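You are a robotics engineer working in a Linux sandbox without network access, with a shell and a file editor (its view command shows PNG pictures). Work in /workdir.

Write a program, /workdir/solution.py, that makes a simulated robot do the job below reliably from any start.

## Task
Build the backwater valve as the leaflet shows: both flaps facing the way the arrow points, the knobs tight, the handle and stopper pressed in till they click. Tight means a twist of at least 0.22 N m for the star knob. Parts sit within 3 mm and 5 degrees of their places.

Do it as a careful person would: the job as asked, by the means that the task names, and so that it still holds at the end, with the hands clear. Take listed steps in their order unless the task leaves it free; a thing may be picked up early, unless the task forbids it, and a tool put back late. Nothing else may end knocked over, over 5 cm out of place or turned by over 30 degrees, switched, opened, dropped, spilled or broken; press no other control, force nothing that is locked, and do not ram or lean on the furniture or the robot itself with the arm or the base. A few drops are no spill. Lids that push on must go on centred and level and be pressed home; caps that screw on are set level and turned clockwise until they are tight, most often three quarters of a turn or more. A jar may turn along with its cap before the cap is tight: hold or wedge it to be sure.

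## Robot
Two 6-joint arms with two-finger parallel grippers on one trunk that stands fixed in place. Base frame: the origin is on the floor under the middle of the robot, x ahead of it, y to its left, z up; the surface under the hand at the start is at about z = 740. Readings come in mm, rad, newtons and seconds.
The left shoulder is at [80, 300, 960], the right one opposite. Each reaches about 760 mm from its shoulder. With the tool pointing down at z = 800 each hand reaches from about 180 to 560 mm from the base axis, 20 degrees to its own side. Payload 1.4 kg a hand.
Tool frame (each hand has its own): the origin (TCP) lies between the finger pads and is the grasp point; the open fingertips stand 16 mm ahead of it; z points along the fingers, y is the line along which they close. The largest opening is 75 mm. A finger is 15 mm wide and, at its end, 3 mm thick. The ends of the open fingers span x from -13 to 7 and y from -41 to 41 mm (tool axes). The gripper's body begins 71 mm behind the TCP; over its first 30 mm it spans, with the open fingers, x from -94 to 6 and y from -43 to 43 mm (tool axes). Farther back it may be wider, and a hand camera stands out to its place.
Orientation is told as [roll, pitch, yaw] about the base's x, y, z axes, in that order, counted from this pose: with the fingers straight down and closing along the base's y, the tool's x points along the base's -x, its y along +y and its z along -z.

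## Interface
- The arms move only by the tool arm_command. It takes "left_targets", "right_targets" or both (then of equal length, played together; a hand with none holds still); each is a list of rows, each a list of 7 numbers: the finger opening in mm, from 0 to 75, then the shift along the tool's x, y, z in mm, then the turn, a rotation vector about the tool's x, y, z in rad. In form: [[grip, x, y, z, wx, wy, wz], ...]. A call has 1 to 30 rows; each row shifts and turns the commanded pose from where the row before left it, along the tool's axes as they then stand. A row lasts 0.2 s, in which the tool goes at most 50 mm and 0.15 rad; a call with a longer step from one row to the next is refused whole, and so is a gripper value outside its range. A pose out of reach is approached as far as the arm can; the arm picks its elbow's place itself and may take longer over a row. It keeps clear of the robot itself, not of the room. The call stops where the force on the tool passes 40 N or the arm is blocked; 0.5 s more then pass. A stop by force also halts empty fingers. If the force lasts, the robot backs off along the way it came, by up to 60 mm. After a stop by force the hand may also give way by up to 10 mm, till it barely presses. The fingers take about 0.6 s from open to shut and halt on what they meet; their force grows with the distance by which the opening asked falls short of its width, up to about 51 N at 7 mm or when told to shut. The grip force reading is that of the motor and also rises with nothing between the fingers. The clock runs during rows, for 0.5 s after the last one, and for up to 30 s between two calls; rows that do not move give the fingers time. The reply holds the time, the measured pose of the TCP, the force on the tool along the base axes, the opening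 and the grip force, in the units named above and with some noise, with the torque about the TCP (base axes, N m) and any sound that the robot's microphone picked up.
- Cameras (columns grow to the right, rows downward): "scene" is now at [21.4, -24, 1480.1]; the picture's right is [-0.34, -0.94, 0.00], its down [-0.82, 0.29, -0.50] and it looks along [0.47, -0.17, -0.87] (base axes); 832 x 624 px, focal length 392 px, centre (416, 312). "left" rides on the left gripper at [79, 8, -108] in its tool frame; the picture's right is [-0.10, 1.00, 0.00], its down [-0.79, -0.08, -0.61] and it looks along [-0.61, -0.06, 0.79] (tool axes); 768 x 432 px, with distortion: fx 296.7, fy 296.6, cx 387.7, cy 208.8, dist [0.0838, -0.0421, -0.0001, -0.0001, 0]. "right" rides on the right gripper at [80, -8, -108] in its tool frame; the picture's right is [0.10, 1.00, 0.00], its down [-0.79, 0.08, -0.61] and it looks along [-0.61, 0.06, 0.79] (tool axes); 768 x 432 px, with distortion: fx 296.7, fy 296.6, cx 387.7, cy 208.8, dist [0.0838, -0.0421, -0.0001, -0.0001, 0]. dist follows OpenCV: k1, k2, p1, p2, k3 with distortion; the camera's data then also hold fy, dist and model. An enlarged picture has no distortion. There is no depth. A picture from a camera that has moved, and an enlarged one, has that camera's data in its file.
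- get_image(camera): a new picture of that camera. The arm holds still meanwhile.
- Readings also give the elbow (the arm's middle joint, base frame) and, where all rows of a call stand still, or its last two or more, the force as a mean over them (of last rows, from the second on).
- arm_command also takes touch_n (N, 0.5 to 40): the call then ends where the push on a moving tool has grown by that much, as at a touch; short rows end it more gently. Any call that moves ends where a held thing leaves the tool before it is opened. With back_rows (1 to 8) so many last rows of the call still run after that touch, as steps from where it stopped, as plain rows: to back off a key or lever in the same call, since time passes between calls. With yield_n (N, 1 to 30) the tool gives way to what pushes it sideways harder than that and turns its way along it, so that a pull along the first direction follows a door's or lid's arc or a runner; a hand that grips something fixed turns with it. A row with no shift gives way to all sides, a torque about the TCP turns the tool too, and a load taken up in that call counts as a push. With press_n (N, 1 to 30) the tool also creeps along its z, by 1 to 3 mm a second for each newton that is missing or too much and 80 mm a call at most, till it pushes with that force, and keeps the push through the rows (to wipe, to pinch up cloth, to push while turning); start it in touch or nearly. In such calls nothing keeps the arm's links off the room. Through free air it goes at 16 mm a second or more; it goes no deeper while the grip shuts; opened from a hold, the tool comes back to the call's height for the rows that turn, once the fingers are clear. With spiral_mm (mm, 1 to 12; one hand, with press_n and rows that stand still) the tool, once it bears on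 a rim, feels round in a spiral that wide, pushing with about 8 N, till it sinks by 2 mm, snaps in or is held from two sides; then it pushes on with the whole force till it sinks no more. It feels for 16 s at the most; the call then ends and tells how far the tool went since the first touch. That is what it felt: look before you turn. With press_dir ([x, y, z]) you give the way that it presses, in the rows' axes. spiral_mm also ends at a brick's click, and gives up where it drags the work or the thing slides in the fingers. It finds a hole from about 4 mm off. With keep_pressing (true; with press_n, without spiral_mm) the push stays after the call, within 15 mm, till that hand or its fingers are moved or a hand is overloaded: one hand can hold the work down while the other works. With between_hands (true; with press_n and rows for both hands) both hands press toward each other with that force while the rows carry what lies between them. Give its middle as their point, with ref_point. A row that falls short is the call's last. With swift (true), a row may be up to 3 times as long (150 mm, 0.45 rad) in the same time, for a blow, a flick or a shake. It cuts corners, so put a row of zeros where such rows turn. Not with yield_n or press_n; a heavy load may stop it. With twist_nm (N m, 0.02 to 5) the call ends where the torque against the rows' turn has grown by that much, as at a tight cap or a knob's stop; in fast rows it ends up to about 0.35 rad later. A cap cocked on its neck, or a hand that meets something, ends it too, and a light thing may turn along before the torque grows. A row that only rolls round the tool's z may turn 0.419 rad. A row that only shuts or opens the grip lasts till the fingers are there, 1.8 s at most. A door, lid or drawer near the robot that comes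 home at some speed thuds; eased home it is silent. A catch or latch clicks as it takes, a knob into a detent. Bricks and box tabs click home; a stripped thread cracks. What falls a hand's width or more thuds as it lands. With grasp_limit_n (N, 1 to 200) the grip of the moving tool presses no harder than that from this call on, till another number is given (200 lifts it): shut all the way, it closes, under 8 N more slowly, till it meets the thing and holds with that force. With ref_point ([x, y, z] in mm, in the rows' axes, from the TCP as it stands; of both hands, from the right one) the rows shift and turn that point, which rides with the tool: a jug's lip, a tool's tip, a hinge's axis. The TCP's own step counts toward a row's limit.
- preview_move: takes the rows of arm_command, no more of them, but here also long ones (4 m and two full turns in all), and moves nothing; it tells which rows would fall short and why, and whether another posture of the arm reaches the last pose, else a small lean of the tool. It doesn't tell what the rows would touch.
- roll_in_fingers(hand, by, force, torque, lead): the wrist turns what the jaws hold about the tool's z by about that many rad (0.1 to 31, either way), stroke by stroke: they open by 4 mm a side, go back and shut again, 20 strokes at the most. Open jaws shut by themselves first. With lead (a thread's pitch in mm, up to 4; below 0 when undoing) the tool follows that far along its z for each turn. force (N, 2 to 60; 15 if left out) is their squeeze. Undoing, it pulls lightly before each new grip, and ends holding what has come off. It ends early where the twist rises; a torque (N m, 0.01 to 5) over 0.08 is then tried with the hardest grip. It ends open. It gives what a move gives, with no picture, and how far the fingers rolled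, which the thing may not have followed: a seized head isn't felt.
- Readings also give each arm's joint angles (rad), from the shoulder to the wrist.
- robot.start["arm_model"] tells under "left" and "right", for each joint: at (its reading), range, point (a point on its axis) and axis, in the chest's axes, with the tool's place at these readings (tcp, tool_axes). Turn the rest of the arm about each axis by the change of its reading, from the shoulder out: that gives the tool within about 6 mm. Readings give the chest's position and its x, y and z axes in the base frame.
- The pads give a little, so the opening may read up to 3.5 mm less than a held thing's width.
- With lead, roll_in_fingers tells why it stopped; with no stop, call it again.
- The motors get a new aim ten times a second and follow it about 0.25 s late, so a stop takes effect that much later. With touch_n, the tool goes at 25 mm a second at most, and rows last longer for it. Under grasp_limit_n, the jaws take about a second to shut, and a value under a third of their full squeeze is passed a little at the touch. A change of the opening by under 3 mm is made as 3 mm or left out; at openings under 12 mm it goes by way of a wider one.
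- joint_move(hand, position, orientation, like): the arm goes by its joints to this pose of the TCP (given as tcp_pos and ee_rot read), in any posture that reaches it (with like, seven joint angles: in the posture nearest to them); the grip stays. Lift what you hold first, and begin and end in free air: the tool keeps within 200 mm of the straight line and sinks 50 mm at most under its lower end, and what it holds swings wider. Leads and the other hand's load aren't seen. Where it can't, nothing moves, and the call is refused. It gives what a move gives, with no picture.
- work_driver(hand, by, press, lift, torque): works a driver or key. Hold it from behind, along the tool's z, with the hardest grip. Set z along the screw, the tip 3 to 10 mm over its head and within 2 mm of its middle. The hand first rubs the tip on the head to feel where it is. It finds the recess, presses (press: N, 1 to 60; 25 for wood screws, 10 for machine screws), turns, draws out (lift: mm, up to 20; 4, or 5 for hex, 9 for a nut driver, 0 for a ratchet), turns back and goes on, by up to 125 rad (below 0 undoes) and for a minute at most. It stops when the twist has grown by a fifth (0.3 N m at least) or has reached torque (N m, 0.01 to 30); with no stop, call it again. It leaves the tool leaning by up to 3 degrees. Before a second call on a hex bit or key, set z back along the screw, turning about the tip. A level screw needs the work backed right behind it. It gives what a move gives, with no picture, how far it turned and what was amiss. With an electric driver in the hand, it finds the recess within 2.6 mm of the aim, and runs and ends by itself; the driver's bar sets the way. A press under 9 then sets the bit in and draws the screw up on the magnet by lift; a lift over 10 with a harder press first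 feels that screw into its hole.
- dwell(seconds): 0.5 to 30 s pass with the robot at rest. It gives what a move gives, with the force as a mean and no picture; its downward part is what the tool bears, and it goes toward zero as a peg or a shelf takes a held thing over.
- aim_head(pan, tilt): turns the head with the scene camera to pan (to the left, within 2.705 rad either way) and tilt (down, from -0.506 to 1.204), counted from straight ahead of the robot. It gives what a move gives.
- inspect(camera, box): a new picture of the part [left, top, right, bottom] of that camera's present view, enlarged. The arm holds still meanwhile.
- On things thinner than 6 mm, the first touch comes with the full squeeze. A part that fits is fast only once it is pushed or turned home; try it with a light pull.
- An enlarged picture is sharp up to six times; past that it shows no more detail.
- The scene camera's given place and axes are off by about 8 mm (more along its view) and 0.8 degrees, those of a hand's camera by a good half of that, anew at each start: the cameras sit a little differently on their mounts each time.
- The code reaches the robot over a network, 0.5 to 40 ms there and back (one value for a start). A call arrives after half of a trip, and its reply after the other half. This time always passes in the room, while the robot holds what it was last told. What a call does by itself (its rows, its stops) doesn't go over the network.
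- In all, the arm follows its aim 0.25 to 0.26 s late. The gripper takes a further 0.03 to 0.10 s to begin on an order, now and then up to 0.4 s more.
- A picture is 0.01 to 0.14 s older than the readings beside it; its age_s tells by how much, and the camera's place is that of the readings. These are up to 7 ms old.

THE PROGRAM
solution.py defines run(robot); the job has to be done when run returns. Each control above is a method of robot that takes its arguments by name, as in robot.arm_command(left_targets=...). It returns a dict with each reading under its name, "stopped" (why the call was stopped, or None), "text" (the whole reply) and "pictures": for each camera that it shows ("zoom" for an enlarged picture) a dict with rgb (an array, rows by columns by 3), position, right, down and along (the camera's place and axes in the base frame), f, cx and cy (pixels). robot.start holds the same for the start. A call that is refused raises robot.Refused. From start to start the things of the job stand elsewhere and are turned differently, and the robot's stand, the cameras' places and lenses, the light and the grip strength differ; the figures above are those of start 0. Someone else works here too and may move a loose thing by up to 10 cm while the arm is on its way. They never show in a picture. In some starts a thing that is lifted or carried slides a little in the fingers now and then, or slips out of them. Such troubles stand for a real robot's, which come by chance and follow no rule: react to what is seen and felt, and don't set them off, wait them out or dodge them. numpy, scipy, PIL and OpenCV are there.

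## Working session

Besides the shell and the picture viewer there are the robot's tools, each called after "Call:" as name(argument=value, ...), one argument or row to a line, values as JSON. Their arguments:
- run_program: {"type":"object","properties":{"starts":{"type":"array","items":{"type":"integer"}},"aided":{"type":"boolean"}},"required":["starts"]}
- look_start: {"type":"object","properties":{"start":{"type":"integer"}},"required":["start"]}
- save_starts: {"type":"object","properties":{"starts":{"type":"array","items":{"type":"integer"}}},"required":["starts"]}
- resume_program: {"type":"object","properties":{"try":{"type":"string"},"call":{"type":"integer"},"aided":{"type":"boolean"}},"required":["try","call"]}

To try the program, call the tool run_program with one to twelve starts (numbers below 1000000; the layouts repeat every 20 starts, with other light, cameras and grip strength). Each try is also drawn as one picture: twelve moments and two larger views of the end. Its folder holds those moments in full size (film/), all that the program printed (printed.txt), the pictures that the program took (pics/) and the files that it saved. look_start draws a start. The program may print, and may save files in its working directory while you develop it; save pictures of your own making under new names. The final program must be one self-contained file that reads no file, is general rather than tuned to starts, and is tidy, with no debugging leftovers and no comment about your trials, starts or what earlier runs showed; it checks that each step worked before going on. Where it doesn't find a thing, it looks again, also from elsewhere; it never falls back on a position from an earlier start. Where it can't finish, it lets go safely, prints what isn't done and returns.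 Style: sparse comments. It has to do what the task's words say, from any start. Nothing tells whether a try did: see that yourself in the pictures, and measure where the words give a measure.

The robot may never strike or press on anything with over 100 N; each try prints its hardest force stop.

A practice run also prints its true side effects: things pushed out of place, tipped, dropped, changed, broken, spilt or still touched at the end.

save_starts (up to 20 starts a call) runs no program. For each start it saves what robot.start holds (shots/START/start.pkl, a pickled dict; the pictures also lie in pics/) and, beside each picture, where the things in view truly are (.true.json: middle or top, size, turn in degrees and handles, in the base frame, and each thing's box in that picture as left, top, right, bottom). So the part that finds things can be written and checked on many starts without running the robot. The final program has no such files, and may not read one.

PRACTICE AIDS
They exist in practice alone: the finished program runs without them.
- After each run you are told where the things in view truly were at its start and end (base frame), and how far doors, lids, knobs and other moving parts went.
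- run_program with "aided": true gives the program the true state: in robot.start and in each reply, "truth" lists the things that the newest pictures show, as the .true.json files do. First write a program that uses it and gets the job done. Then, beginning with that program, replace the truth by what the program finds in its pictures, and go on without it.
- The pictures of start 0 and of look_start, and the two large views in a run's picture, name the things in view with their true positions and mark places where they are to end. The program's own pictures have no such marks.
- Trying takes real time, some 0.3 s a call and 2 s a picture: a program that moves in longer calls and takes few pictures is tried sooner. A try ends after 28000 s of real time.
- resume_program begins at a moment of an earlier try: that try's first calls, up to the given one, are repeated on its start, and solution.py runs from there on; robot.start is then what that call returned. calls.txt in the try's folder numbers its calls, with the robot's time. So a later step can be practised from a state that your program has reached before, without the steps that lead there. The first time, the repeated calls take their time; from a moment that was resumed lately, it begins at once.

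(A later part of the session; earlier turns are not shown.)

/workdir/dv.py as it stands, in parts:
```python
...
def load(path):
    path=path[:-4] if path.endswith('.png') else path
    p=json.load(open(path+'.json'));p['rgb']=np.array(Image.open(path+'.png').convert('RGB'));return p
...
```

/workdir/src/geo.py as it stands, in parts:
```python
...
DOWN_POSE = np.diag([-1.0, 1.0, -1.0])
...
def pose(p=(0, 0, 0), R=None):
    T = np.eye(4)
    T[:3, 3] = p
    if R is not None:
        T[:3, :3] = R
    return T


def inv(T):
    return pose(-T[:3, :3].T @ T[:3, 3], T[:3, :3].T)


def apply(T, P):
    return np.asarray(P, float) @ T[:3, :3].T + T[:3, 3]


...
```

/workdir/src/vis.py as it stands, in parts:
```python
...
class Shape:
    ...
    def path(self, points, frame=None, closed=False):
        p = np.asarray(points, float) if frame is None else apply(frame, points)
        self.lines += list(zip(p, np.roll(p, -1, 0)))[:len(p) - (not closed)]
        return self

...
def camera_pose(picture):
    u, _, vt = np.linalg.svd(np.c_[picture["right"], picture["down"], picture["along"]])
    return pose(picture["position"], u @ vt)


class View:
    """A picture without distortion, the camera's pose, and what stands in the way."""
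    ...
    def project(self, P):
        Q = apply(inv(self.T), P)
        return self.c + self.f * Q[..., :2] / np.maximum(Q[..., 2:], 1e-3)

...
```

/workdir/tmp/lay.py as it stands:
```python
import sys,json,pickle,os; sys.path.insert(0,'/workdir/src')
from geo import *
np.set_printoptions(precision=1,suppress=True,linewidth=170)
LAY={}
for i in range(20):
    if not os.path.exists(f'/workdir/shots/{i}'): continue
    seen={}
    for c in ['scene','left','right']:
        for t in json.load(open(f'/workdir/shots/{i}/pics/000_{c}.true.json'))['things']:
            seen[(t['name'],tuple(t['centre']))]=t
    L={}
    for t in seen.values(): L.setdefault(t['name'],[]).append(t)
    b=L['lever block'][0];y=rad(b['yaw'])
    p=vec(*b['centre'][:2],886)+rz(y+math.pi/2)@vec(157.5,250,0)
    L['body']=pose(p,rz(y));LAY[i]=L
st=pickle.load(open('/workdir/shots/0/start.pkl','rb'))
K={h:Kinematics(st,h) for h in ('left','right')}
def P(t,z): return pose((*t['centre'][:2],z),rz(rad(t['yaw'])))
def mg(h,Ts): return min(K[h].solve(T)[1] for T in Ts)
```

```bash
cd /workdir
cat > tmp/t.py <<'E'
exec(open('/workdir/dv.py').read())
sys.path.insert(0,'/workdir/tmp')
np.set_printoptions(precision=1)
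import lay
for i,L in lay.LAY.items():
    st=pickle.load(open(f'/workdir/shots/{i}/start.pkl','rb'));v=View(st['pictures']['scene'])
    hsv=cv2.cvtColor(v.rgb.astype(np.float32)/255,cv2.COLOR_RGB2HSV)*[1,100,100]
    def at(P,r,key):
        u,w=v.project(np.array(P,float)).round().astype(int);a=hsv[w-r:w+r+1,u-r:u+r+1].reshape(-1,3)
        return a[np.argsort(key(a))[:12]].mean(0).round().astype(int)
    B=L['body']
    o=[at(apply(B,(0,-78,0)),3,lambda a:-a[:,2])]
    for n,key in (('test stopper',lambda a:-a[:,0]*a[:,1]),('locking handle',lambda a:(a[:,0]+30)%360-a[:,1]),('star knob',lambda a:a[:,1])):
        o.append(at(L[n][0]['centre'],10,key) if n in L else '-')
    m=(hsv[...,0]>25)&(hsv[...,0]<50)&(hsv[...,2]>55)&(hsv[...,1]>25);
    u,w=v.project(B[:3,3]).astype(int);m[:max(0,w-60)]=0;m[w+110:]=0;m[:,:max(0,u-150)]=0;m[:,u+200:]=0
    Mn=[inv(pose(st[h+'_tcp_pos'],Rotation.from_euler('xyz',st[h+'_ee_rot']).as_matrix()@DOWN_POSE))@camera_pose(st['pictures'][h]) for h in('left','right')]
    print(i,'or/ye/red/knob',*o,'wood',np.median(hsv[m],0).round(),'f',st['pictures']['scene']['f'],st['pictures']['left']['f'],Mn[0][:3,3],Mn[1][:3,3])
E
python3 tmp/t.py
```

```text
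0 or/ye/red/knob [30 17 19] - [  4 100  45] [25 13 33] wood [36. 45. 95.] f 391.8 296.7 [  79.7    8.  -107.5] [  79.7   -8.3 -107.7]
1 or/ye/red/knob [ 31  44 100] [42 98 75] [  7 100  51] [25  8 56] wood [37. 41. 99.] f 359.1 296.7 [  79.5    8.3 -108.1] [  80.1   -7.9 -108. ]
2 or/ye/red/knob [ 21  66 100] [40 98 58] [  0 100  34] [ 3  7 36] wood [33. 45. 81.] f 346.1 296.7 [  79.8    7.5 -107.7] [  79.8   -7.9 -108. ]
3 or/ye/red/knob [22 70 94] [42 99 56] [ 6 96 47] [169   5  27] wood [35. 42. 74.] f 338.4 296.7 [  79.5    7.9 -107.5] [  80.1   -7.7 -108. ]
4 or/ye/red/knob [18 11 50] [41 98 64] [  1 100  44] [308   6  20] wood [33. 45. 82.] f 404.5 296.7 [  79.5    8.2 -107.6] [  80.    -7.7 -107.6]
5 or/ye/red/knob [ 31  45 100] [ 42 100  67] [ 8 95 64] [26 14 47] wood [39. 43. 98.] f 353.6 296.7 [  79.9    7.8 -107.6] [  79.6   -8.1 -107.5]
6 or/ye/red/knob [ 25  64 100] [39 98 76] [  0 100  38] [19 18 47] wood [33. 49. 95.] f 364.6 296.7 [  79.6    7.8 -107.2] [  79.6   -7.7 -107.9]
8 or/ye/red/knob [ 21  64 100] [40 97 60] [ 7 98 41] [20 10 25] wood [34. 47. 81.] f 316.5 296.7 [  80.2    7.7 -107.7] [  79.6   -7.8 -107.7]
9 or/ye/red/knob [ 28  51 100] [43 94 71] [ 3 98 54] [86  4 36] wood [34. 41. 97.] f 311.8 296.7 [  79.4    7.3 -107.7] [  79.8   -7.7 -107.9]
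10 or/ye/red/knob [23 64 99] [42 98 44] [ 4 99 46] [28  3 35] wood [35. 41. 80.] f 366.5 296.7 [  79.9    7.5 -107.4] [  79.5   -7.7 -108.1]
11 or/ye/red/knob [ 24  65 100] [344  14  12] [ 6 99 49] [ 6  7 32] wood [34. 45. 86.] f 352.8 296.7 [  80.1    8.  -107.9] [  79.8   -8.1 -107.9]
12 or/ye/red/knob [ 23  68 100] [44 96 69] [ 6 92 59] [13  4 33] wood [36. 43. 81.] f 348.8 296.7 [  80.1    7.1 -107.7] [  79.5   -7.9 -108. ]
13 or/ye/red/knob [ 25   2 100] [41 98 67] [ 6 99 50] [309   7  35] wood [33. 38. 98.] f 332.3 296.7 [  80.     7.5 -107.7] [  79.7   -7.9 -107.8]
14 or/ye/red/knob [ 24  59 100] [40 96 67] [ 1 99 57] [ 0  9 39] wood [31. 44. 96.] f 431.2 296.7 [  79.7    7.5 -107.9] [  80.    -8.  -107.7]
15 or/ye/red/knob [22 62 99] [43 99 66] [  1 100  41] [233   7  32] wood [35. 41. 82.] f 375.8 296.7 [  79.7    8.  -107.8] [  79.8   -7.6 -107.9]
16 or/ye/red/knob [26 51 99] [40 99 59] [  0 100  33] [31  8 45] wood [37. 42. 90.] f 348.6 296.7 [  80.1    7.4 -107.4] [  79.5   -7.6 -108. ]
17 or/ye/red/knob [23 63 92] [39 98 66] [  0 100  38] [17 14 39] wood [33. 47. 83.] f 402.0 296.7 [  79.9    8.5 -107.8] [  79.9   -7.9 -107.9]
18 or/ye/red/knob [22 71 89] [41 97 55] [  4 100  33] [16 10 21] wood [35. 46. 71.] f 349.4 296.7 [  80.     8.  -107.5] [  79.6   -8.1 -108. ]
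19 or/ye/red/knob [19 56 91] [36 98 50] [ 8 97 46] [119  13  30] wood [30. 45. 78.] f 317.4 296.7 [  80.1    7.6 -107.7] [  79.6   -7.8 -108. ]
```

```bash
cd /workdir && ls && cat src/geo.py
```

```text
dv.py
mont.py
pics
runs
shots
solution.py
src
start0
tmp
import math
import time

import cv2
import numpy as np
from scipy import ndimage
from scipy.optimize import least_squares
from scipy.spatial.transform import Rotation

# ---------------------------------------------------------------- geometry (mm, rad)

UP = np.array([0.0, 0.0, 1.0])
DOWN_POSE = np.diag([-1.0, 1.0, -1.0])
rad, deg = math.radians, math.degrees


def vec(*a):
    return np.array(a, float)


def unit(v):
    return v / max(np.linalg.norm(v), 1e-12)


def wrap(a, period=2 * math.pi):
    return (a + period / 2) % period - period / 2


def rot(w):
    return cv2.Rodrigues(np.asarray(w, float).reshape(3, 1))[0]


def rotvec(R):
    return Rotation.from_matrix(np.array(R[:3, :3])).as_rotvec()


def rx(a):
    c, s = math.cos(a), math.sin(a)
    return np.array([[1, 0, 0], [0, c, -s], [0, s, c]])


def ry(a):
    c, s = math.cos(a), math.sin(a)
    return np.array([[c, 0, s], [0, 1, 0], [-s, 0, c]])


def rz(a):
    c, s = math.cos(a), math.sin(a)
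    return np.array([[c, -s, 0], [s, c, 0], [0, 0, 1]])


def pose(p=(0, 0, 0), R=None):
    T = np.eye(4)
    T[:3, 3] = p
    if R is not None:
        T[:3, :3] = R
    return T


def inv(T):
    return pose(-T[:3, :3].T @ T[:3, 3], T[:3, :3].T)


def apply(T, P):
    return np.asarray(P, float) @ T[:3, :3].T + T[:3, 3]


def shifted(T, d):
    return pose(T[:3, 3] + d, T[:3, :3])


def turned(T, R, about):
    return pose(about + R @ (T[:3, 3] - about), R @ T[:3, :3])


def yaw_of(T):
    return math.atan2(T[1, 0], T[0, 0])


def tilt_of(T):
    return math.acos(min(1.0, max(-1.0, T[2, 2])))


def gap(A, B):
    return np.linalg.norm(A[:3, 3] - B[:3, 3]), np.linalg.norm(rotvec(A[:3, :3].T @ B[:3, :3]))


def blend(A, B, s):
    return pose(A[:3, 3] + s * (B[:3, 3] - A[:3, 3]), A[:3, :3] @ rot(s * rotvec(A[:3, :3].T @ B[:3, :3])))


def tool_axes(yaw, lean=0.0, side=0.0):
    """Fingers down, leaning forward by lean and to the left by side, then turned by yaw."""
    return rz(yaw) @ ry(-lean) @ rx(side) @ DOWN_POSE


# ---------------------------------------------------------------- arm kinematics

UPPER, FORE, WRIST, FORE_BEND = 264.0, 252.25, 74.0, 0.2402
WRIST_IN_TOOL = vec(-44.0, 0.0, -166.3)


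class Kinematics:
    """Joints: heading, shoulder, elbow, wrist pitch, wrist yaw (0 straight), roll; signs as on the right arm."""

    def __init__(self, start, hand):
        model = start["arm_model"][hand]
        points = np.array(model["point"])
        self.base = vec(points[0, 0], points[0, 1], points[1, 2] + start["chest position"][2])
        self.offset = float(np.linalg.norm(points[1, :2] - points[0, :2]))
        self.sign = 1.0 if hand == "right" else -1.0
        limits = np.array(model["range"])
        ends = np.array([self.from_reading(limits[:, k]) for k in (0, 1)])
        self.low, self.high = ends.min(0), ends.max(0)
        self.low[2] = FORE_BEND

    def from_reading(self, a):
        s = self.sign
        return vec(s * a[0], a[1], a[3], a[4], s * (a[5] - math.pi / 2), s * a[6])

    def to_reading(self, q):
        s = self.sign
        return [s * q[0], q[1], 0.0, q[2], q[3], s * q[4] + math.pi / 2, s * q[5]]

    def chain(self, q):
        """Shoulder, elbow, wrist pitch and wrist points, and the tool's pose."""
        H = rz(q[0])
        pts = [self.base + H[:, 0] * self.offset]
        for length, a in ((UPPER, q[1]), (FORE, q[1] + q[2] - FORE_BEND), (WRIST, q[1] + q[2] + q[3])):
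            pts.append(pts[-1] + H @ vec(math.sin(a), 0, math.cos(a)) * length)
        R = H @ ry(q[1] + q[2] + q[3]) @ rx(q[4]) @ rz(q[5])
        return np.array(pts), pose(pts[-1] - R @ WRIST_IN_TOOL, R)

    def forward(self, q):
        return self.chain(q)[1]

    def solve(self, T):
        """Joints for a tool pose, and how far (rad) they stay from their limits; below 0 when out of reach."""
        R = T[:3, :3]
        w = T[:3, 3] + R @ WRIST_IN_TOOL - self.base
        h = math.atan2(w[1], w[0])
        L = rz(-h) @ R
        pitch = math.atan2(L[0, 2], L[2, 2]) % (2 * math.pi)
        r = math.hypot(w[0], w[1]) - self.offset - WRIST * math.sin(pitch)
        z = w[2] - WRIST * math.cos(pitch)
        d = math.hypot(r, z)
        c = (d * d - UPPER ** 2 - FORE ** 2) / (2 * UPPER * FORE)
        bend = math.acos(min(1.0, max(-1.0, c)))
        q2 = math.atan2(r, z) - math.atan2(FORE * math.sin(bend), UPPER + FORE * math.cos(bend))
        q3 = bend + FORE_BEND
        q = vec(h, q2, q3, wrap(pitch - q2 - q3), -math.asin(min(1.0, max(-1.0, L[1, 2]))), math.atan2(L[1, 0], L[1, 1]))
        if c > 1:
            return q, (UPPER + FORE - d) / 100
        return q, float(min((q - self.low).min(), (self.high - q).min()))
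```

```bash
cd /workdir && cat src/vis.py && cat src/parts.py && cat dv.py
```

```text
# ---------------------------------------------------------------- shapes

class Shape:
    """A thing as convex solids (for sight lines and clearance) and the edges that a camera can see on it."""

    def __init__(self):
        self.solids, self.lines, self.tubes = [], [], []

    def solid(self, outline, z0, z1, frame=None):
        p = np.asarray(outline, float)
        e = np.roll(p, -1, 0) - p
        n = np.c_[e[:, 1], -e[:, 0]] / np.linalg.norm(e, axis=1)[:, None]
        planes = np.r_[np.c_[n, np.zeros(len(p)), -(n * p).sum(1)], [[0, 0, 1, -z1], [0, 0, -1, z0]]]
        self.solids.append(planes if frame is None else planes @ inv(frame))
        return self

    def path(self, points, frame=None, closed=False):
        p = np.asarray(points, float) if frame is None else apply(frame, points)
        self.lines += list(zip(p, np.roll(p, -1, 0)))[:len(p) - (not closed)]
        return self

    def loop(self, outline, z, frame=None):
        return self.path(np.c_[outline, np.full(len(outline), z)], frame, True)

    def box(self, x0, x1, y0, y1, z0, z1, edges=True):
        o = rectangle(x0, x1, y0, y1)
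        if edges:
            self.loop(o, z0).loop(o, z1)
            for x, y in o:
                self.path([(x, y, z0), (x, y, z1)])
        return self.solid(o, z0, z1)

    def ring(self, x, y, r, z, frame=None):
        return self.loop(circle(x, y, r * 1.002, 40), z, frame)

    def drum(self, x, y, r, z0, z1, frame=None, rings=(0, 1), sides=True):
        for k in rings:
            self.ring(x, y, r, (z0, z1)[k], frame)
        if sides:
            ends = np.array([(x, y, z0), (x, y, z1)], float)
            self.tubes.append((*(ends if frame is None else apply(frame, ends)), r))
        return self.solid(circle(x, y, r, 12), z0, z1, frame)

    def add(self, other, T=np.eye(4), edges=True):
        self.solids += [s @ inv(T) for s in other.solids]
        if edges:
            self.lines += [(apply(T, a), apply(T, b)) for a, b in other.lines]
            self.tubes += [(apply(T, a), apply(T, b), r) for a, b, r in other.tubes]
        return self

    def stacked(self):
        return np.concatenate(self.solids), np.cumsum([0] + [len(s) for s in self.solids[:-1]])

    def distance(self, P):
        planes, first = self.stacked()
        return np.maximum.reduceat(P @ planes[:, :3].T + planes[:, 3], first, axis=1).min(1)

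    def hides(self, P, eye, grow=-0.4):
        if not self.solids or not len(P):
            return np.zeros(len(P), bool)
        planes, first = self.stacked()
        a = P @ planes[:, :3].T + (planes[:, 3] - grow)
        slope = planes[:, :3] @ eye + (planes[:, 3] - grow) - a
        slope[np.abs(slope) < 1e-9] = 1e-9
        t = -a / slope
        enter = np.maximum.reduceat(np.where(slope < 0, t, 0.0), first, axis=1)
        leave = np.minimum.reduceat(np.where(slope > 0, t, 1.0), first, axis=1)
        return (np.maximum(enter, 0) < np.minimum(leave, 1)).any(1)

    def samples(self, eye, step):
        """Points and directions along the edges seen from eye, step apart in angle."""
        lines = list(self.lines)
        for a, b, r in self.tubes:
            axis = unit(b - a)
            v = eye - a - axis * ((eye - a) @ axis)
            c = r / np.linalg.norm(v)
            if c < 1:
                for s in (-1, 1):
                    o = r * (c * unit(v) + s * math.sqrt(1 - c * c) * np.cross(axis, unit(v)))
                    lines.append((a + o, b + o))
        L = np.array(lines)
        D = L[:, 1] - L[:, 0]
        ray = L.mean(1) - eye
        total = np.r_[0, np.cumsum(np.linalg.norm(np.cross(D, ray), axis=1) / (ray * ray).sum(1) + 1e-9)]
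        at = np.arange(step / 2, total[-1], max(step, total[-1] / 2500))
        k = np.searchsorted(total, at) - 1
        P = L[k, 0] + D[k] * ((at - total[k]) / (total[k + 1] - total[k]))[:, None]
        seen = ~self.hides(P, eye)
        return P[seen], (D / np.linalg.norm(D, axis=1)[:, None])[k][seen]


def rectangle(x0, x1, y0, y1):
    return np.array([(x0, y0), (x1, y0), (x1, y1), (x0, y1)], float)


def circle(x, y, r, n):
    a = np.arange(n) * 2 * math.pi / n
    return np.c_[x + r * np.cos(a), y + r * np.sin(a)]


# ---------------------------------------------------------------- pictures and edge fitting

def camera_pose(picture):
    u, _, vt = np.linalg.svd(np.c_[picture["right"], picture["down"], picture["along"]])
    return pose(picture["position"], u @ vt)


class View:
    """A picture without distortion, the camera's pose, and what stands in the way."""

    def __init__(self, picture, T=None):
        self.T = camera_pose(picture) if T is None else T
        self.f, self.c = float(picture["f"]), vec(picture["cx"], picture["cy"]) - 0.5
        self.rgb = np.ascontiguousarray(picture["rgb"])
        self.size = vec(*self.rgb.shape[1::-1])
        if picture.get("dist") is not None:
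            K = np.array([[self.f, 0, self.c[0]], [0, picture["fy"], self.c[1]], [0, 0, 1]])
            self.rgb = cv2.undistort(self.rgb, K, np.array(picture["dist"], float), None, K * [[1], [1], [1]])
            self.free = cv2.undistort(np.full(self.rgb.shape[:2], 255, np.uint8), K, np.array(picture["dist"], float)) > 250
        else:
            self.free = np.ones(self.rgb.shape[:2], bool)
        tone = np.log(cv2.GaussianBlur(self.rgb.astype(np.float32), (0, 0), 0.8) + 25.0)
        self.tone = (tone @ np.array([[0.5, 0.9, 0.5], [0.5, -0.9, 0.5], [0.3, 0, -1.0]])).astype(np.float32)
        self.blocks = Shape()

    def project(self, P):
        Q = apply(inv(self.T), P)
        return self.c + self.f * Q[..., :2] / np.maximum(Q[..., 2:], 1e-3)

    def ray(self, uv):
        uv = np.asarray(uv, float)
        return np.concatenate([(uv - self.c) / self.f, np.ones(uv.shape[:-1] + (1,))], -1) @ self.T[:3, :3].T

    def on_plane(self, uv, z):
        d = self.ray(uv)
        return self.T[:3, 3] + d * (z - self.T[2, 3]) / d[..., 2:]

    def inside(self, uv, border=3):
        return ((uv > border) & (uv < self.size - 1 - border)).all(-1)

    def sees(self, P):
        uv = self.project(P)
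        ok = self.inside(uv) & (apply(inv(self.T), P)[:, 2] > 15)
        ok[ok] = self.free[uv[ok, 1].astype(int), uv[ok, 0].astype(int)]
        ok[ok] = ~self.blocks.hides(P[ok], self.T[:3, 3])
        return ok

    def edges_of(self, shape, T, spacing=5.0):
        P, D = shape.samples(apply(inv(T), self.T[:3, 3]), spacing / self.f)
        W = apply(T, P)
        ok = self.sees(W)
        P, W, D = P[ok], W[ok], D[ok] @ T[:3, :3].T
        uv = self.project(W)
        along = self.project(W + 0.1 * D) - uv
        along /= np.linalg.norm(along, axis=1)[:, None] + 1e-12
        return P, uv, along[:, ::-1] * (1, -1)

    def pick(self, image, uv):
        m = uv.astype(np.float32)
        return cv2.remap(image, m[..., 0], m[..., 1], cv2.INTER_LINEAR, borderMode=cv2.BORDER_REPLICATE)

    def contrast(self, uv, normal, reach):
        """Colour change across each edge point, at whole pixel offsets from -reach to reach."""
        line = uv[:, None] + normal[:, None] * np.arange(-reach - 1, reach + 2)[None, :, None]
        side = (normal[:, ::-1] * (1, -1))[:, None]
        tone = sum(self.pick(self.tone, line + side * s) for s in (-1.5, 0, 1.5)) / 3
        return np.linalg.norm(tone[:, 2:] - tone[:, :-2], axis=2)


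def strength(g):
    return g * g / (g * g + 0.1 ** 2)


def twisted(T, x, centre):
    return shifted(turned(T, rot(x[3:]), centre), x[:3])


def jacobian(view, W, normal, centre):
    R = view.T[:3, :3]
    Q = (W - view.T[:3, 3]) @ R
    g = (np.c_[normal, -(normal * Q[:, :2]).sum(1) / Q[:, 2]] * (view.f / Q[:, 2:])) @ R.T
    return np.c_[g, np.cross(W - centre, g)]


class Fit:
    def __init__(self, T, support=0.0, count=0, info=np.zeros((6, 6)), centre=np.zeros(3)):
        self.T, self.support, self.count, self.info, self.centre = T, support, count, info, centre

    def spread(self):
        """Standard deviations (mm, rad) of the pose about its centre."""
        return np.sqrt(np.diag(np.linalg.inv(self.info + np.diag([1e-4] * 3 + [1.0] * 3))))


def fit_edges(shape, T, views, loose, reach=12, centre=None, prior=None, spacing=5.0):
    """Moves the shape till its edges lie on those in the views; loose is how far it may be off from the prior."""
    centre = T[:3, 3].copy() if centre is None else centre
    prior = T if prior is None else prior
    loose = np.asarray(loose, float)
    stiff = np.diag(1 / np.maximum(loose, 1e-5) ** 2) if loose.ndim == 1 else loose
    anchor = apply(inv(T), centre)
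    for width in [r for r in (40, 28, 18, 12, 8, 5, 3) if r <= reach] + [3]:
        found = []
        for view in views:
            P, uv, normal = view.edges_of(shape, T, spacing)
            if len(P):
                g = view.contrast(uv, normal, width + 1)
                a, b, c = g[:, :-2], g[:, 1:-1], g[:, 2:]
                score = np.where((b >= a) & (b > c), strength(b) * np.sqrt(b / (g.max(1, keepdims=True) + 1e-6)), 0)
                at = np.arange(-width, width + 1) + np.clip(0.5 * (a - c) / np.minimum(a - 2 * b + c, -1e-6), -0.5, 0.5)
                found.append((view, P, normal, (uv * normal).sum(1)[:, None] + at, score))
        if sum(len(f[1]) for f in found) < 12:
            return Fit(T)
        for sigma in width * vec(0.7, 0.5, 0.35, 0.25):
            centre = apply(T, anchor)
            info, pull, good = np.zeros((6, 6)), np.zeros(6), []
            for view, P, normal, at, score in found:
                W = apply(T, P)
                off = at - (view.project(W) * normal).sum(1)[:, None]
                like = score * np.exp(-0.5 * (off / sigma) ** 2)
                w = like / (like.sum(1, keepdims=True) + 0.1) / (4 * sigma * sigma)
                J = jacobian(view, W, normal, centre)
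                info += J.T @ (J * w.sum(1)[:, None])
                pull += J.T @ (w * off).sum(1)
                good.append((score * np.exp(-0.5 * (off / 1.5) ** 2)).max(1))
            back = np.r_[apply(prior, anchor) - centre, rotvec(prior[:3, :3] @ T[:3, :3].T)]
            T = twisted(T, np.linalg.solve(info + stiff, pull + stiff @ back), centre)
    good = np.concatenate(good)
    return Fit(T, float(good.mean()), len(good), info, centre)


def slide_search(shape, T, view, reach, keep=3):
    """Shifts across the picture, of up to reach pixels, that put the shape's edges on the picture's."""
    _, uv, normal = view.edges_of(shape, T, 5.0)
    if len(uv) < 12:
        return []
    pick = np.linspace(0, len(uv) - 1, min(len(uv), 300)).astype(int)
    uv, normal = uv[pick], normal[pick]
    blur = max(1.0, reach / 16)
    tone = cv2.GaussianBlur(view.tone, (0, 0), blur) * (2 * blur)
    gx, gy = (cv2.Sobel(tone, cv2.CV_32F, k, 1 - k, ksize=3) / 8 for k in (1, 0))
    steps = np.arange(-reach, reach + 0.1, blur)
    grid = np.stack(np.meshgrid(steps, steps), -1).reshape(-1, 2)
    at = uv[:, None] + grid
    x, y, n = view.pick(gx, at), view.pick(gy, at), normal[:, None, None].astype(np.float32)
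    across = np.linalg.norm(x * n[..., 0] + y * n[..., 1], axis=2)
    along = np.linalg.norm(x * n[..., 1] - y * n[..., 0], axis=2)
    score = (strength(np.maximum(across - 2 * along, 0)) * view.inside(at, 0)).mean(0).reshape(len(steps), -1)
    peaks = np.flatnonzero(score == ndimage.maximum_filter(score, 5))
    return [(float(score.flat[k]), grid[k]) for k in sorted(peaks, key=lambda k: -score.flat[k])[:keep]]


def find_edges(shape, T, views, loose, reach, centre=None, keep=3, spacing=5.0):
    """fit_edges from the best shifts across the first view."""
    view = views[0]
    centre = T[:3, 3] if centre is None else centre
    anchor = apply(inv(T), centre)
    best = Fit(T)
    for _, d in slide_search(shape, T, view, reach, keep):
        a, b = unit(centre - view.T[:3, 3]), unit(view.ray(view.project(centre) + d))
        S = shifted(T, (b - a) * np.linalg.norm(centre - view.T[:3, 3]))
        fit = fit_edges(shape, S, views, loose, 12, apply(S, anchor), T, spacing)
        if fit.support > best.support:
            best = fit
    return best


# ---------------------------------------------------------------- the parts

TABLE, FLANGE = 740.0, 886.0
STUDS = [(-97.0, 77.0), (97.0, 77.0), (-97.0, -77.0), (97.0, -77.0)]
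ALONG_X = pose(R=ry(math.pi / 2))


def body_shape():
    """Origin in the middle of the flange's top, x along the flow."""
    s = Shape()
    for b in ((-112, 112, 63, 92), (-112, 112, -92, -63), (-112, -81, -92, 92), (81, 112, -92, 92)):
        s.box(*b, -6, 0, False)
    for b in ((-85, 85, 63, 67), (-85, 85, -67, -63), (-85, -81, -67, 67), (81, 85, -67, 67)):
        s.box(*b, -138, -1, False)
    s.loop(rectangle(-112, 112, -92, 92), 0).loop(rectangle(-112, 112, -92, 92), -6).loop(rectangle(-81, 81, -63, 63), 0)
    s.box(-150, 150, -80, 80, -146, -138, False).loop(rectangle(-150, 150, -80, 80), -146)
    for x, y in STUDS:
        s.drum(x, y, 4, 0, 20, rings=())
    for x, y in rectangle(-85, 85, -67, 67):
        s.path([(x, y, -136), (x, y, -6)])
    s.drum(72, 0, 55, 85, 165, ALONG_X, rings=(1,))
    s.drum(72, 0, 63, -165, -85, ALONG_X, rings=(), sides=False)
    s.path([(x, -67.2, z) for x, z in ((-40, -92), (-40, -105), (12, -105), (12, -115), (43, -98.5), (12, -82), (12, -92))],
           closed=True)
    return s


def lid_shape():
    s = Shape().box(-112, 112, -92, 92, 0, 6).box(-7, 7, -45, 45, 6, 36)
    for x, y in STUDS:
        s.ring(x, y, 5.5, 6)
    s.drum(-65, 0, 19.5, 6, 18).ring(-65, 0, 13, 18)
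    return s.drum(57.5, 0, 13, 6, 18).ring(57.5, 0, 6, 18)


def gasket_shape():
    s = Shape().loop(rectangle(-110, 110, -90, 90), 3).loop(rectangle(-82, 82, -64, 64), 3)
    for b in ((-110, 110, 64, 90), (-110, 110, -90, -64), (-110, -82, -90, 90), (82, 110, -90, 90)):
        s.box(*b, 0, 3, False)
    for x, y in STUDS:
        s.ring(x, y, 5.5, 3)
    return s


def gate_shape():
    """Origin in the middle of the lower edge, x to the flap's side."""
    s = Shape().box(-3, 3, -62, 62, 0, 118).box(-6.5, 6.5, -22, 22, 108, 130)
    return s.drum(-58, 0, 48, 3, 6, ALONG_X, (1,), False).drum(-58, 0, 18, 6, 9, ALONG_X, (1,), False)


BODY, LID, GASKET, GATE = body_shape(), lid_shape(), gasket_shape(), gate_shape()
BLOCK = Shape().box(-35, 35, -35, 35, 0, 34).ring(0, 0, 7, 34)
import json,glob,pickle,os,sys
exec(''.join(open(f'/workdir/src/{n}.py').read() for n in os.environ.get('MODS','geo vis parts').split()))
from PIL import Image
np.set_printoptions(precision=2,suppress=True,linewidth=170)
def load(path):
    path=path[:-4] if path.endswith('.png') else path
    p=json.load(open(path+'.json'));p['rgb']=np.array(Image.open(path+'.png').convert('RGB'));return p
def draw(view,items,scale=1,sp=3):
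    im=cv2.resize(view.rgb,None,fx=scale,fy=scale,interpolation=cv2.INTER_CUBIC)
    for k,(s,T) in enumerate(items):
        _,uv,_=view.edges_of(s,T,sp)
        for u,v in (uv+.5)*scale-.5:
            im[int(round(v)):int(round(v))+1+(scale>1),int(round(u)):int(round(u))+1+(scale>1)]=[(0,255,0),(0,255,255),(255,0,255),(0,80,255)][k%4]
    return im
def show(ims,out='/workdir/tmp/a.jpg',cols=2,scale=1):
    w=max(i.shape[1] for i in ims);h=max(i.shape[0] for i in ims)
    m=np.zeros((h*((len(ims)+cols-1)//cols),w*min(cols,len(ims)),3),np.uint8)
    for j,i in enumerate(ims): m[j//cols*h:j//cols*h+i.shape[0],j%cols*w:j%cols*w+i.shape[1]]=i
    if scale!=1: m=cv2.resize(m,None,fx=scale,fy=scale,interpolation=cv2.INTER_AREA)
    Image.fromarray(m).save(out,quality=93,subsampling=0)
```

```bash
cd /workdir && cat src/dev0.py && cat tmp/lay.py && cat tmp/cal2.py && ls tmp runs runs/*
```

```text
import pickle,os
np.set_printoptions(precision=2,suppress=True,linewidth=170)
LOG=[]
def readpose(r,h):
    return pose(r[h+'_tcp_pos'],Rotation.from_euler('xyz',r[h+'_ee_rot']).as_matrix()@DOWN_POSE)
class A:
    def __init__(s,robot,h):
        s.r=robot;s.h=h;s.k=Kinematics(robot.start,h);s.cmd=readpose(robot.start,h);s.g=75;s.last=robot.start
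    def rows(s,T,step=40,ang=.12,n=None):
        d,a=gap(s.cmd,T);n=n or max(1,math.ceil(max(d/step,a/ang)))
        rows=[];prev=s.cmd
        for i in range(1,n+1):
            X=blend(s.cmd,T,i/n);D=inv(prev)@X;prev=X
            rows.append([s.g,*map(float,D[:3,3]),*map(float,rotvec(D))])
        return rows
    def go(s,T,tag='',show=True,step=40,ang=.12,n=None,hold=0,**kw):
        rows=s.rows(T,step,ang,n)+[[s.g,0,0,0,0,0,0]]*hold
        t0=time.time()
        for i in range(0,len(rows),30):
            r=s.r.arm_command(**{s.h+'_targets':rows[i:i+30]},**kw)
        s.cmd=T;s.last=r;s.report(tag,len(rows),time.time()-t0,show)
        return r
    def report(s,tag,n=0,dt=0,show=True):
        r=s.last;M=readpose(r,s.h);q=s.k.from_reading(r[s.h+'_joint angles']);qc,m=s.k.solve(s.cmd)
        LOG.append(dict(tag=tag,h=s.h,cmd=s.cmd,M=M,q=q,qc=qc,f=r[s.h+'_contact_force'],tq=r[s.h+'_ft_torque'],t=r['time_s']))
        if show: print(tag,n,'t',r['time_s'],'real %.1f'%dt,'dp',M[:3,3]-s.cmd[:3,3],'dq deg',np.degrees(q-qc),'m %.2f'%m,'F',r[s.h+'_contact_force'],r['stopped'] or '',list(r.get('pictures',{})) or '')
    def pic(s,tag,box=None):
        r=s.r.get_image(camera=s.h) if box is None else s.r.inspect(camera=s.h,box=box)
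        p=dict(r['pictures'][s.h if box is None else 'zoom']);
        LOG.append(dict(tag=tag,h=s.h,pic=p,M=readpose(s.last,s.h),q=s.k.from_reading(s.last[s.h+'_joint angles']),keys=list(r.keys())))
def save(): pickle.dump(LOG,open('log.pkl','wb'))
def goq(s,q,tag='',show=True):
    q0=s.k.solve(s.cmd)[0];n=1
    while True:
        Ts=[s.k.forward(q0+(q-q0)*i/n) for i in range(n+1)]
        if all(gap(a,b)[0]<40 and gap(a,b)[1]<.13 for a,b in zip(Ts,Ts[1:])): break
        n+=1
    rows=[]
    for a,b in zip(Ts,Ts[1:]):
        D=inv(a)@b;rows.append([s.g,*map(float,D[:3,3]),*map(float,rotvec(D))])
    rows+=[[s.g,0,0,0,0,0,0]]*2
    for i in range(0,len(rows),30): r=s.r.arm_command(**{s.h+'_targets':rows[i:i+30]})
    s.cmd=Ts[-1];s.last=r;s.report(tag,len(rows),0,show)
A.goq=goq
def mount(robot,h): return inv(readpose(robot.start,h))@camera_pose(robot.start['pictures'][h])
def box_at(T,pic,P,size,aspect):
    Q=apply(inv(T),P);u=pic['cx']+pic['f']*Q[0]/Q[2];v=pic['cy']+pic['f']*Q[1]/Q[2];w=size*pic['f']/Q[2]/2
    H,W=pic['rgb'].shape[:2];w=max(w,W/12)
    return [int(max(0,u-w)),int(max(0,v-w/aspect)),int(min(W,u+w)),int(min(H,v+w/aspect))]
def szoom(robot,P,size,tag):
    p=robot.start['pictures']['scene'];r=robot.inspect(camera='scene',box=box_at(camera_pose(p),p,P,size,4/3))
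    LOG.append(dict(tag=tag,h='scene',pic=dict(r['pictures']['zoom'])))
import sys,json,pickle,os; sys.path.insert(0,'/workdir/src')
from geo import *
np.set_printoptions(precision=1,suppress=True,linewidth=170)
LAY={}
for i in range(20):
    if not os.path.exists(f'/workdir/shots/{i}'): continue
    seen={}
    for c in ['scene','left','right']:
        for t in json.load(open(f'/workdir/shots/{i}/pics/000_{c}.true.json'))['things']:
            seen[(t['name'],tuple(t['centre']))]=t
    L={}
    for t in seen.values(): L.setdefault(t['name'],[]).append(t)
    b=L['lever block'][0];y=rad(b['yaw'])
    p=vec(*b['centre'][:2],886)+rz(y+math.pi/2)@vec(157.5,250,0)
    L['body']=pose(p,rz(y));LAY[i]=L
st=pickle.load(open('/workdir/shots/0/start.pkl','rb'))
K={h:Kinematics(st,h) for h in ('left','right')}
def P(t,z): return pose((*t['centre'][:2],z),rz(rad(t['yaw'])))
def mg(h,Ts): return min(K[h].solve(T)[1] for T in Ts)
exec(open('/workdir/dv.py').read())
D,SC=pickle.load(open('/workdir/tmp/cal1.pkl','rb'))
st=pickle.load(open('/workdir/shots/2/start.pkl','rb'))
def axes(k,q):
    pts,T=k.chain(q);H=rz(q[0]);R=H@ry(q[1]+q[2]+q[3])
    return np.array([UP,H[:,1],H[:,1],H[:,1],R[:,0],T[:3,2]]),np.array([k.base,pts[0],pts[1],pts[2],pts[3],pts[3]]),pts,T
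def torque(k,q):
    A,O,pts,T=axes(k,q)
    ms=[(1,(pts[0]+pts[1])/2,1.4),(2,(pts[1]+pts[2])/2,1.0),(3,(pts[2]+pts[3])/2,.45),(4,pts[3],.4),(5,apply(T,(-40,0,-100)),.7)]
    return np.array([sum(A[j]@np.cross(p-O[j],-UP*m*9.81e-3) for i,p,m in ms if i>=j) for j in range(6)])
for h in ('left','right'):
    k=Kinematics(st,h);d=[e for e in D if e['h']==h]
    if h=='left': d.pop(5)
    for mode in ('off','off+mount','off+mount+grav','off+mount+grav+sign','off+mount+grav+sign+base'):
        def model(x,e):
            q=k.solve(e['M'])[0];t=torque(k,q)
            dq=x[:6]+(x[12:18]*t if 'grav' in mode else 0)+(x[18:24]*np.tanh(t/.1) if 'sign' in mode else 0)
            Mn=inv(e['M'])@e['C']
            if 'mount' in mode: Mn=Mn@pose(x[6:9],rot(x[9:12]))
            T=k.forward(q+dq)@Mn
            if 'base' in mode: T=twisted(T,x[24:30],k.base)
            return T
        def res(x):
            r=[]
            for e in d:
                T=model(x,e);dd=np.r_[T[:3,3]-e['Ct'][:3,3],rotvec(T[:3,:3]@e['Ct'][:3,:3].T)]
                cov=np.linalg.inv(e['fit'][2])*4+np.diag([.3**2]*3+[.001**2]*3)
                r.append(np.linalg.cholesky(np.linalg.inv(cov)).T@dd)
            return np.r_[np.concatenate(r),x/np.r_[[.05]*6,[4]*3,[.008]*3,[.01]*6,[.01]*6,[3]*3,[.01]*3]]
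        s=least_squares(res,np.zeros(30),loss='soft_l1',x_scale='jac');x=s.x
        E=[]
        for e in d:
            T=model(x,e);Mn=inv(e['C'])@e['M'];E.append(np.r_[(T@Mn)[:3,3]-(e['Ct']@Mn)[:3,3],np.degrees(rotvec(T[:3,:3]@e['Ct'][:3,:3].T))])
        print(h,mode,'cost %.0f'%s.cost,'rms',np.sqrt((np.array(E)**2).mean(0)))
        print('    off',np.degrees(x[:6]),'mount',x[6:9],np.degrees(x[9:12]),'grav',np.degrees(x[12:18]),'sign',np.degrees(x[18:24]),'base',x[24:27],np.degrees(x[27:]))
runs:
002_start1
003_start1
004_start2

runs/002_start1:
calls.txt
film
film.png
pics
printed.txt
solution.py

runs/003_start1:
calls.txt
film
film.png
log.pkl
pics
printed.txt
solution.py

runs/004_start2:
calls.txt
film
film.png
log.pkl
pics
printed.txt
solution.py

tmp:
a.jpg
b.jpg
c.jpg
cal1.pkl
cal1.py
cal2.py
exp.py
lay.py
m0.jpg
m1.jpg
m2.jpg
m3.jpg
m4.jpg
meas.py
meas2.py
meas3.py
reach1.py
reach2.py
t.py
```

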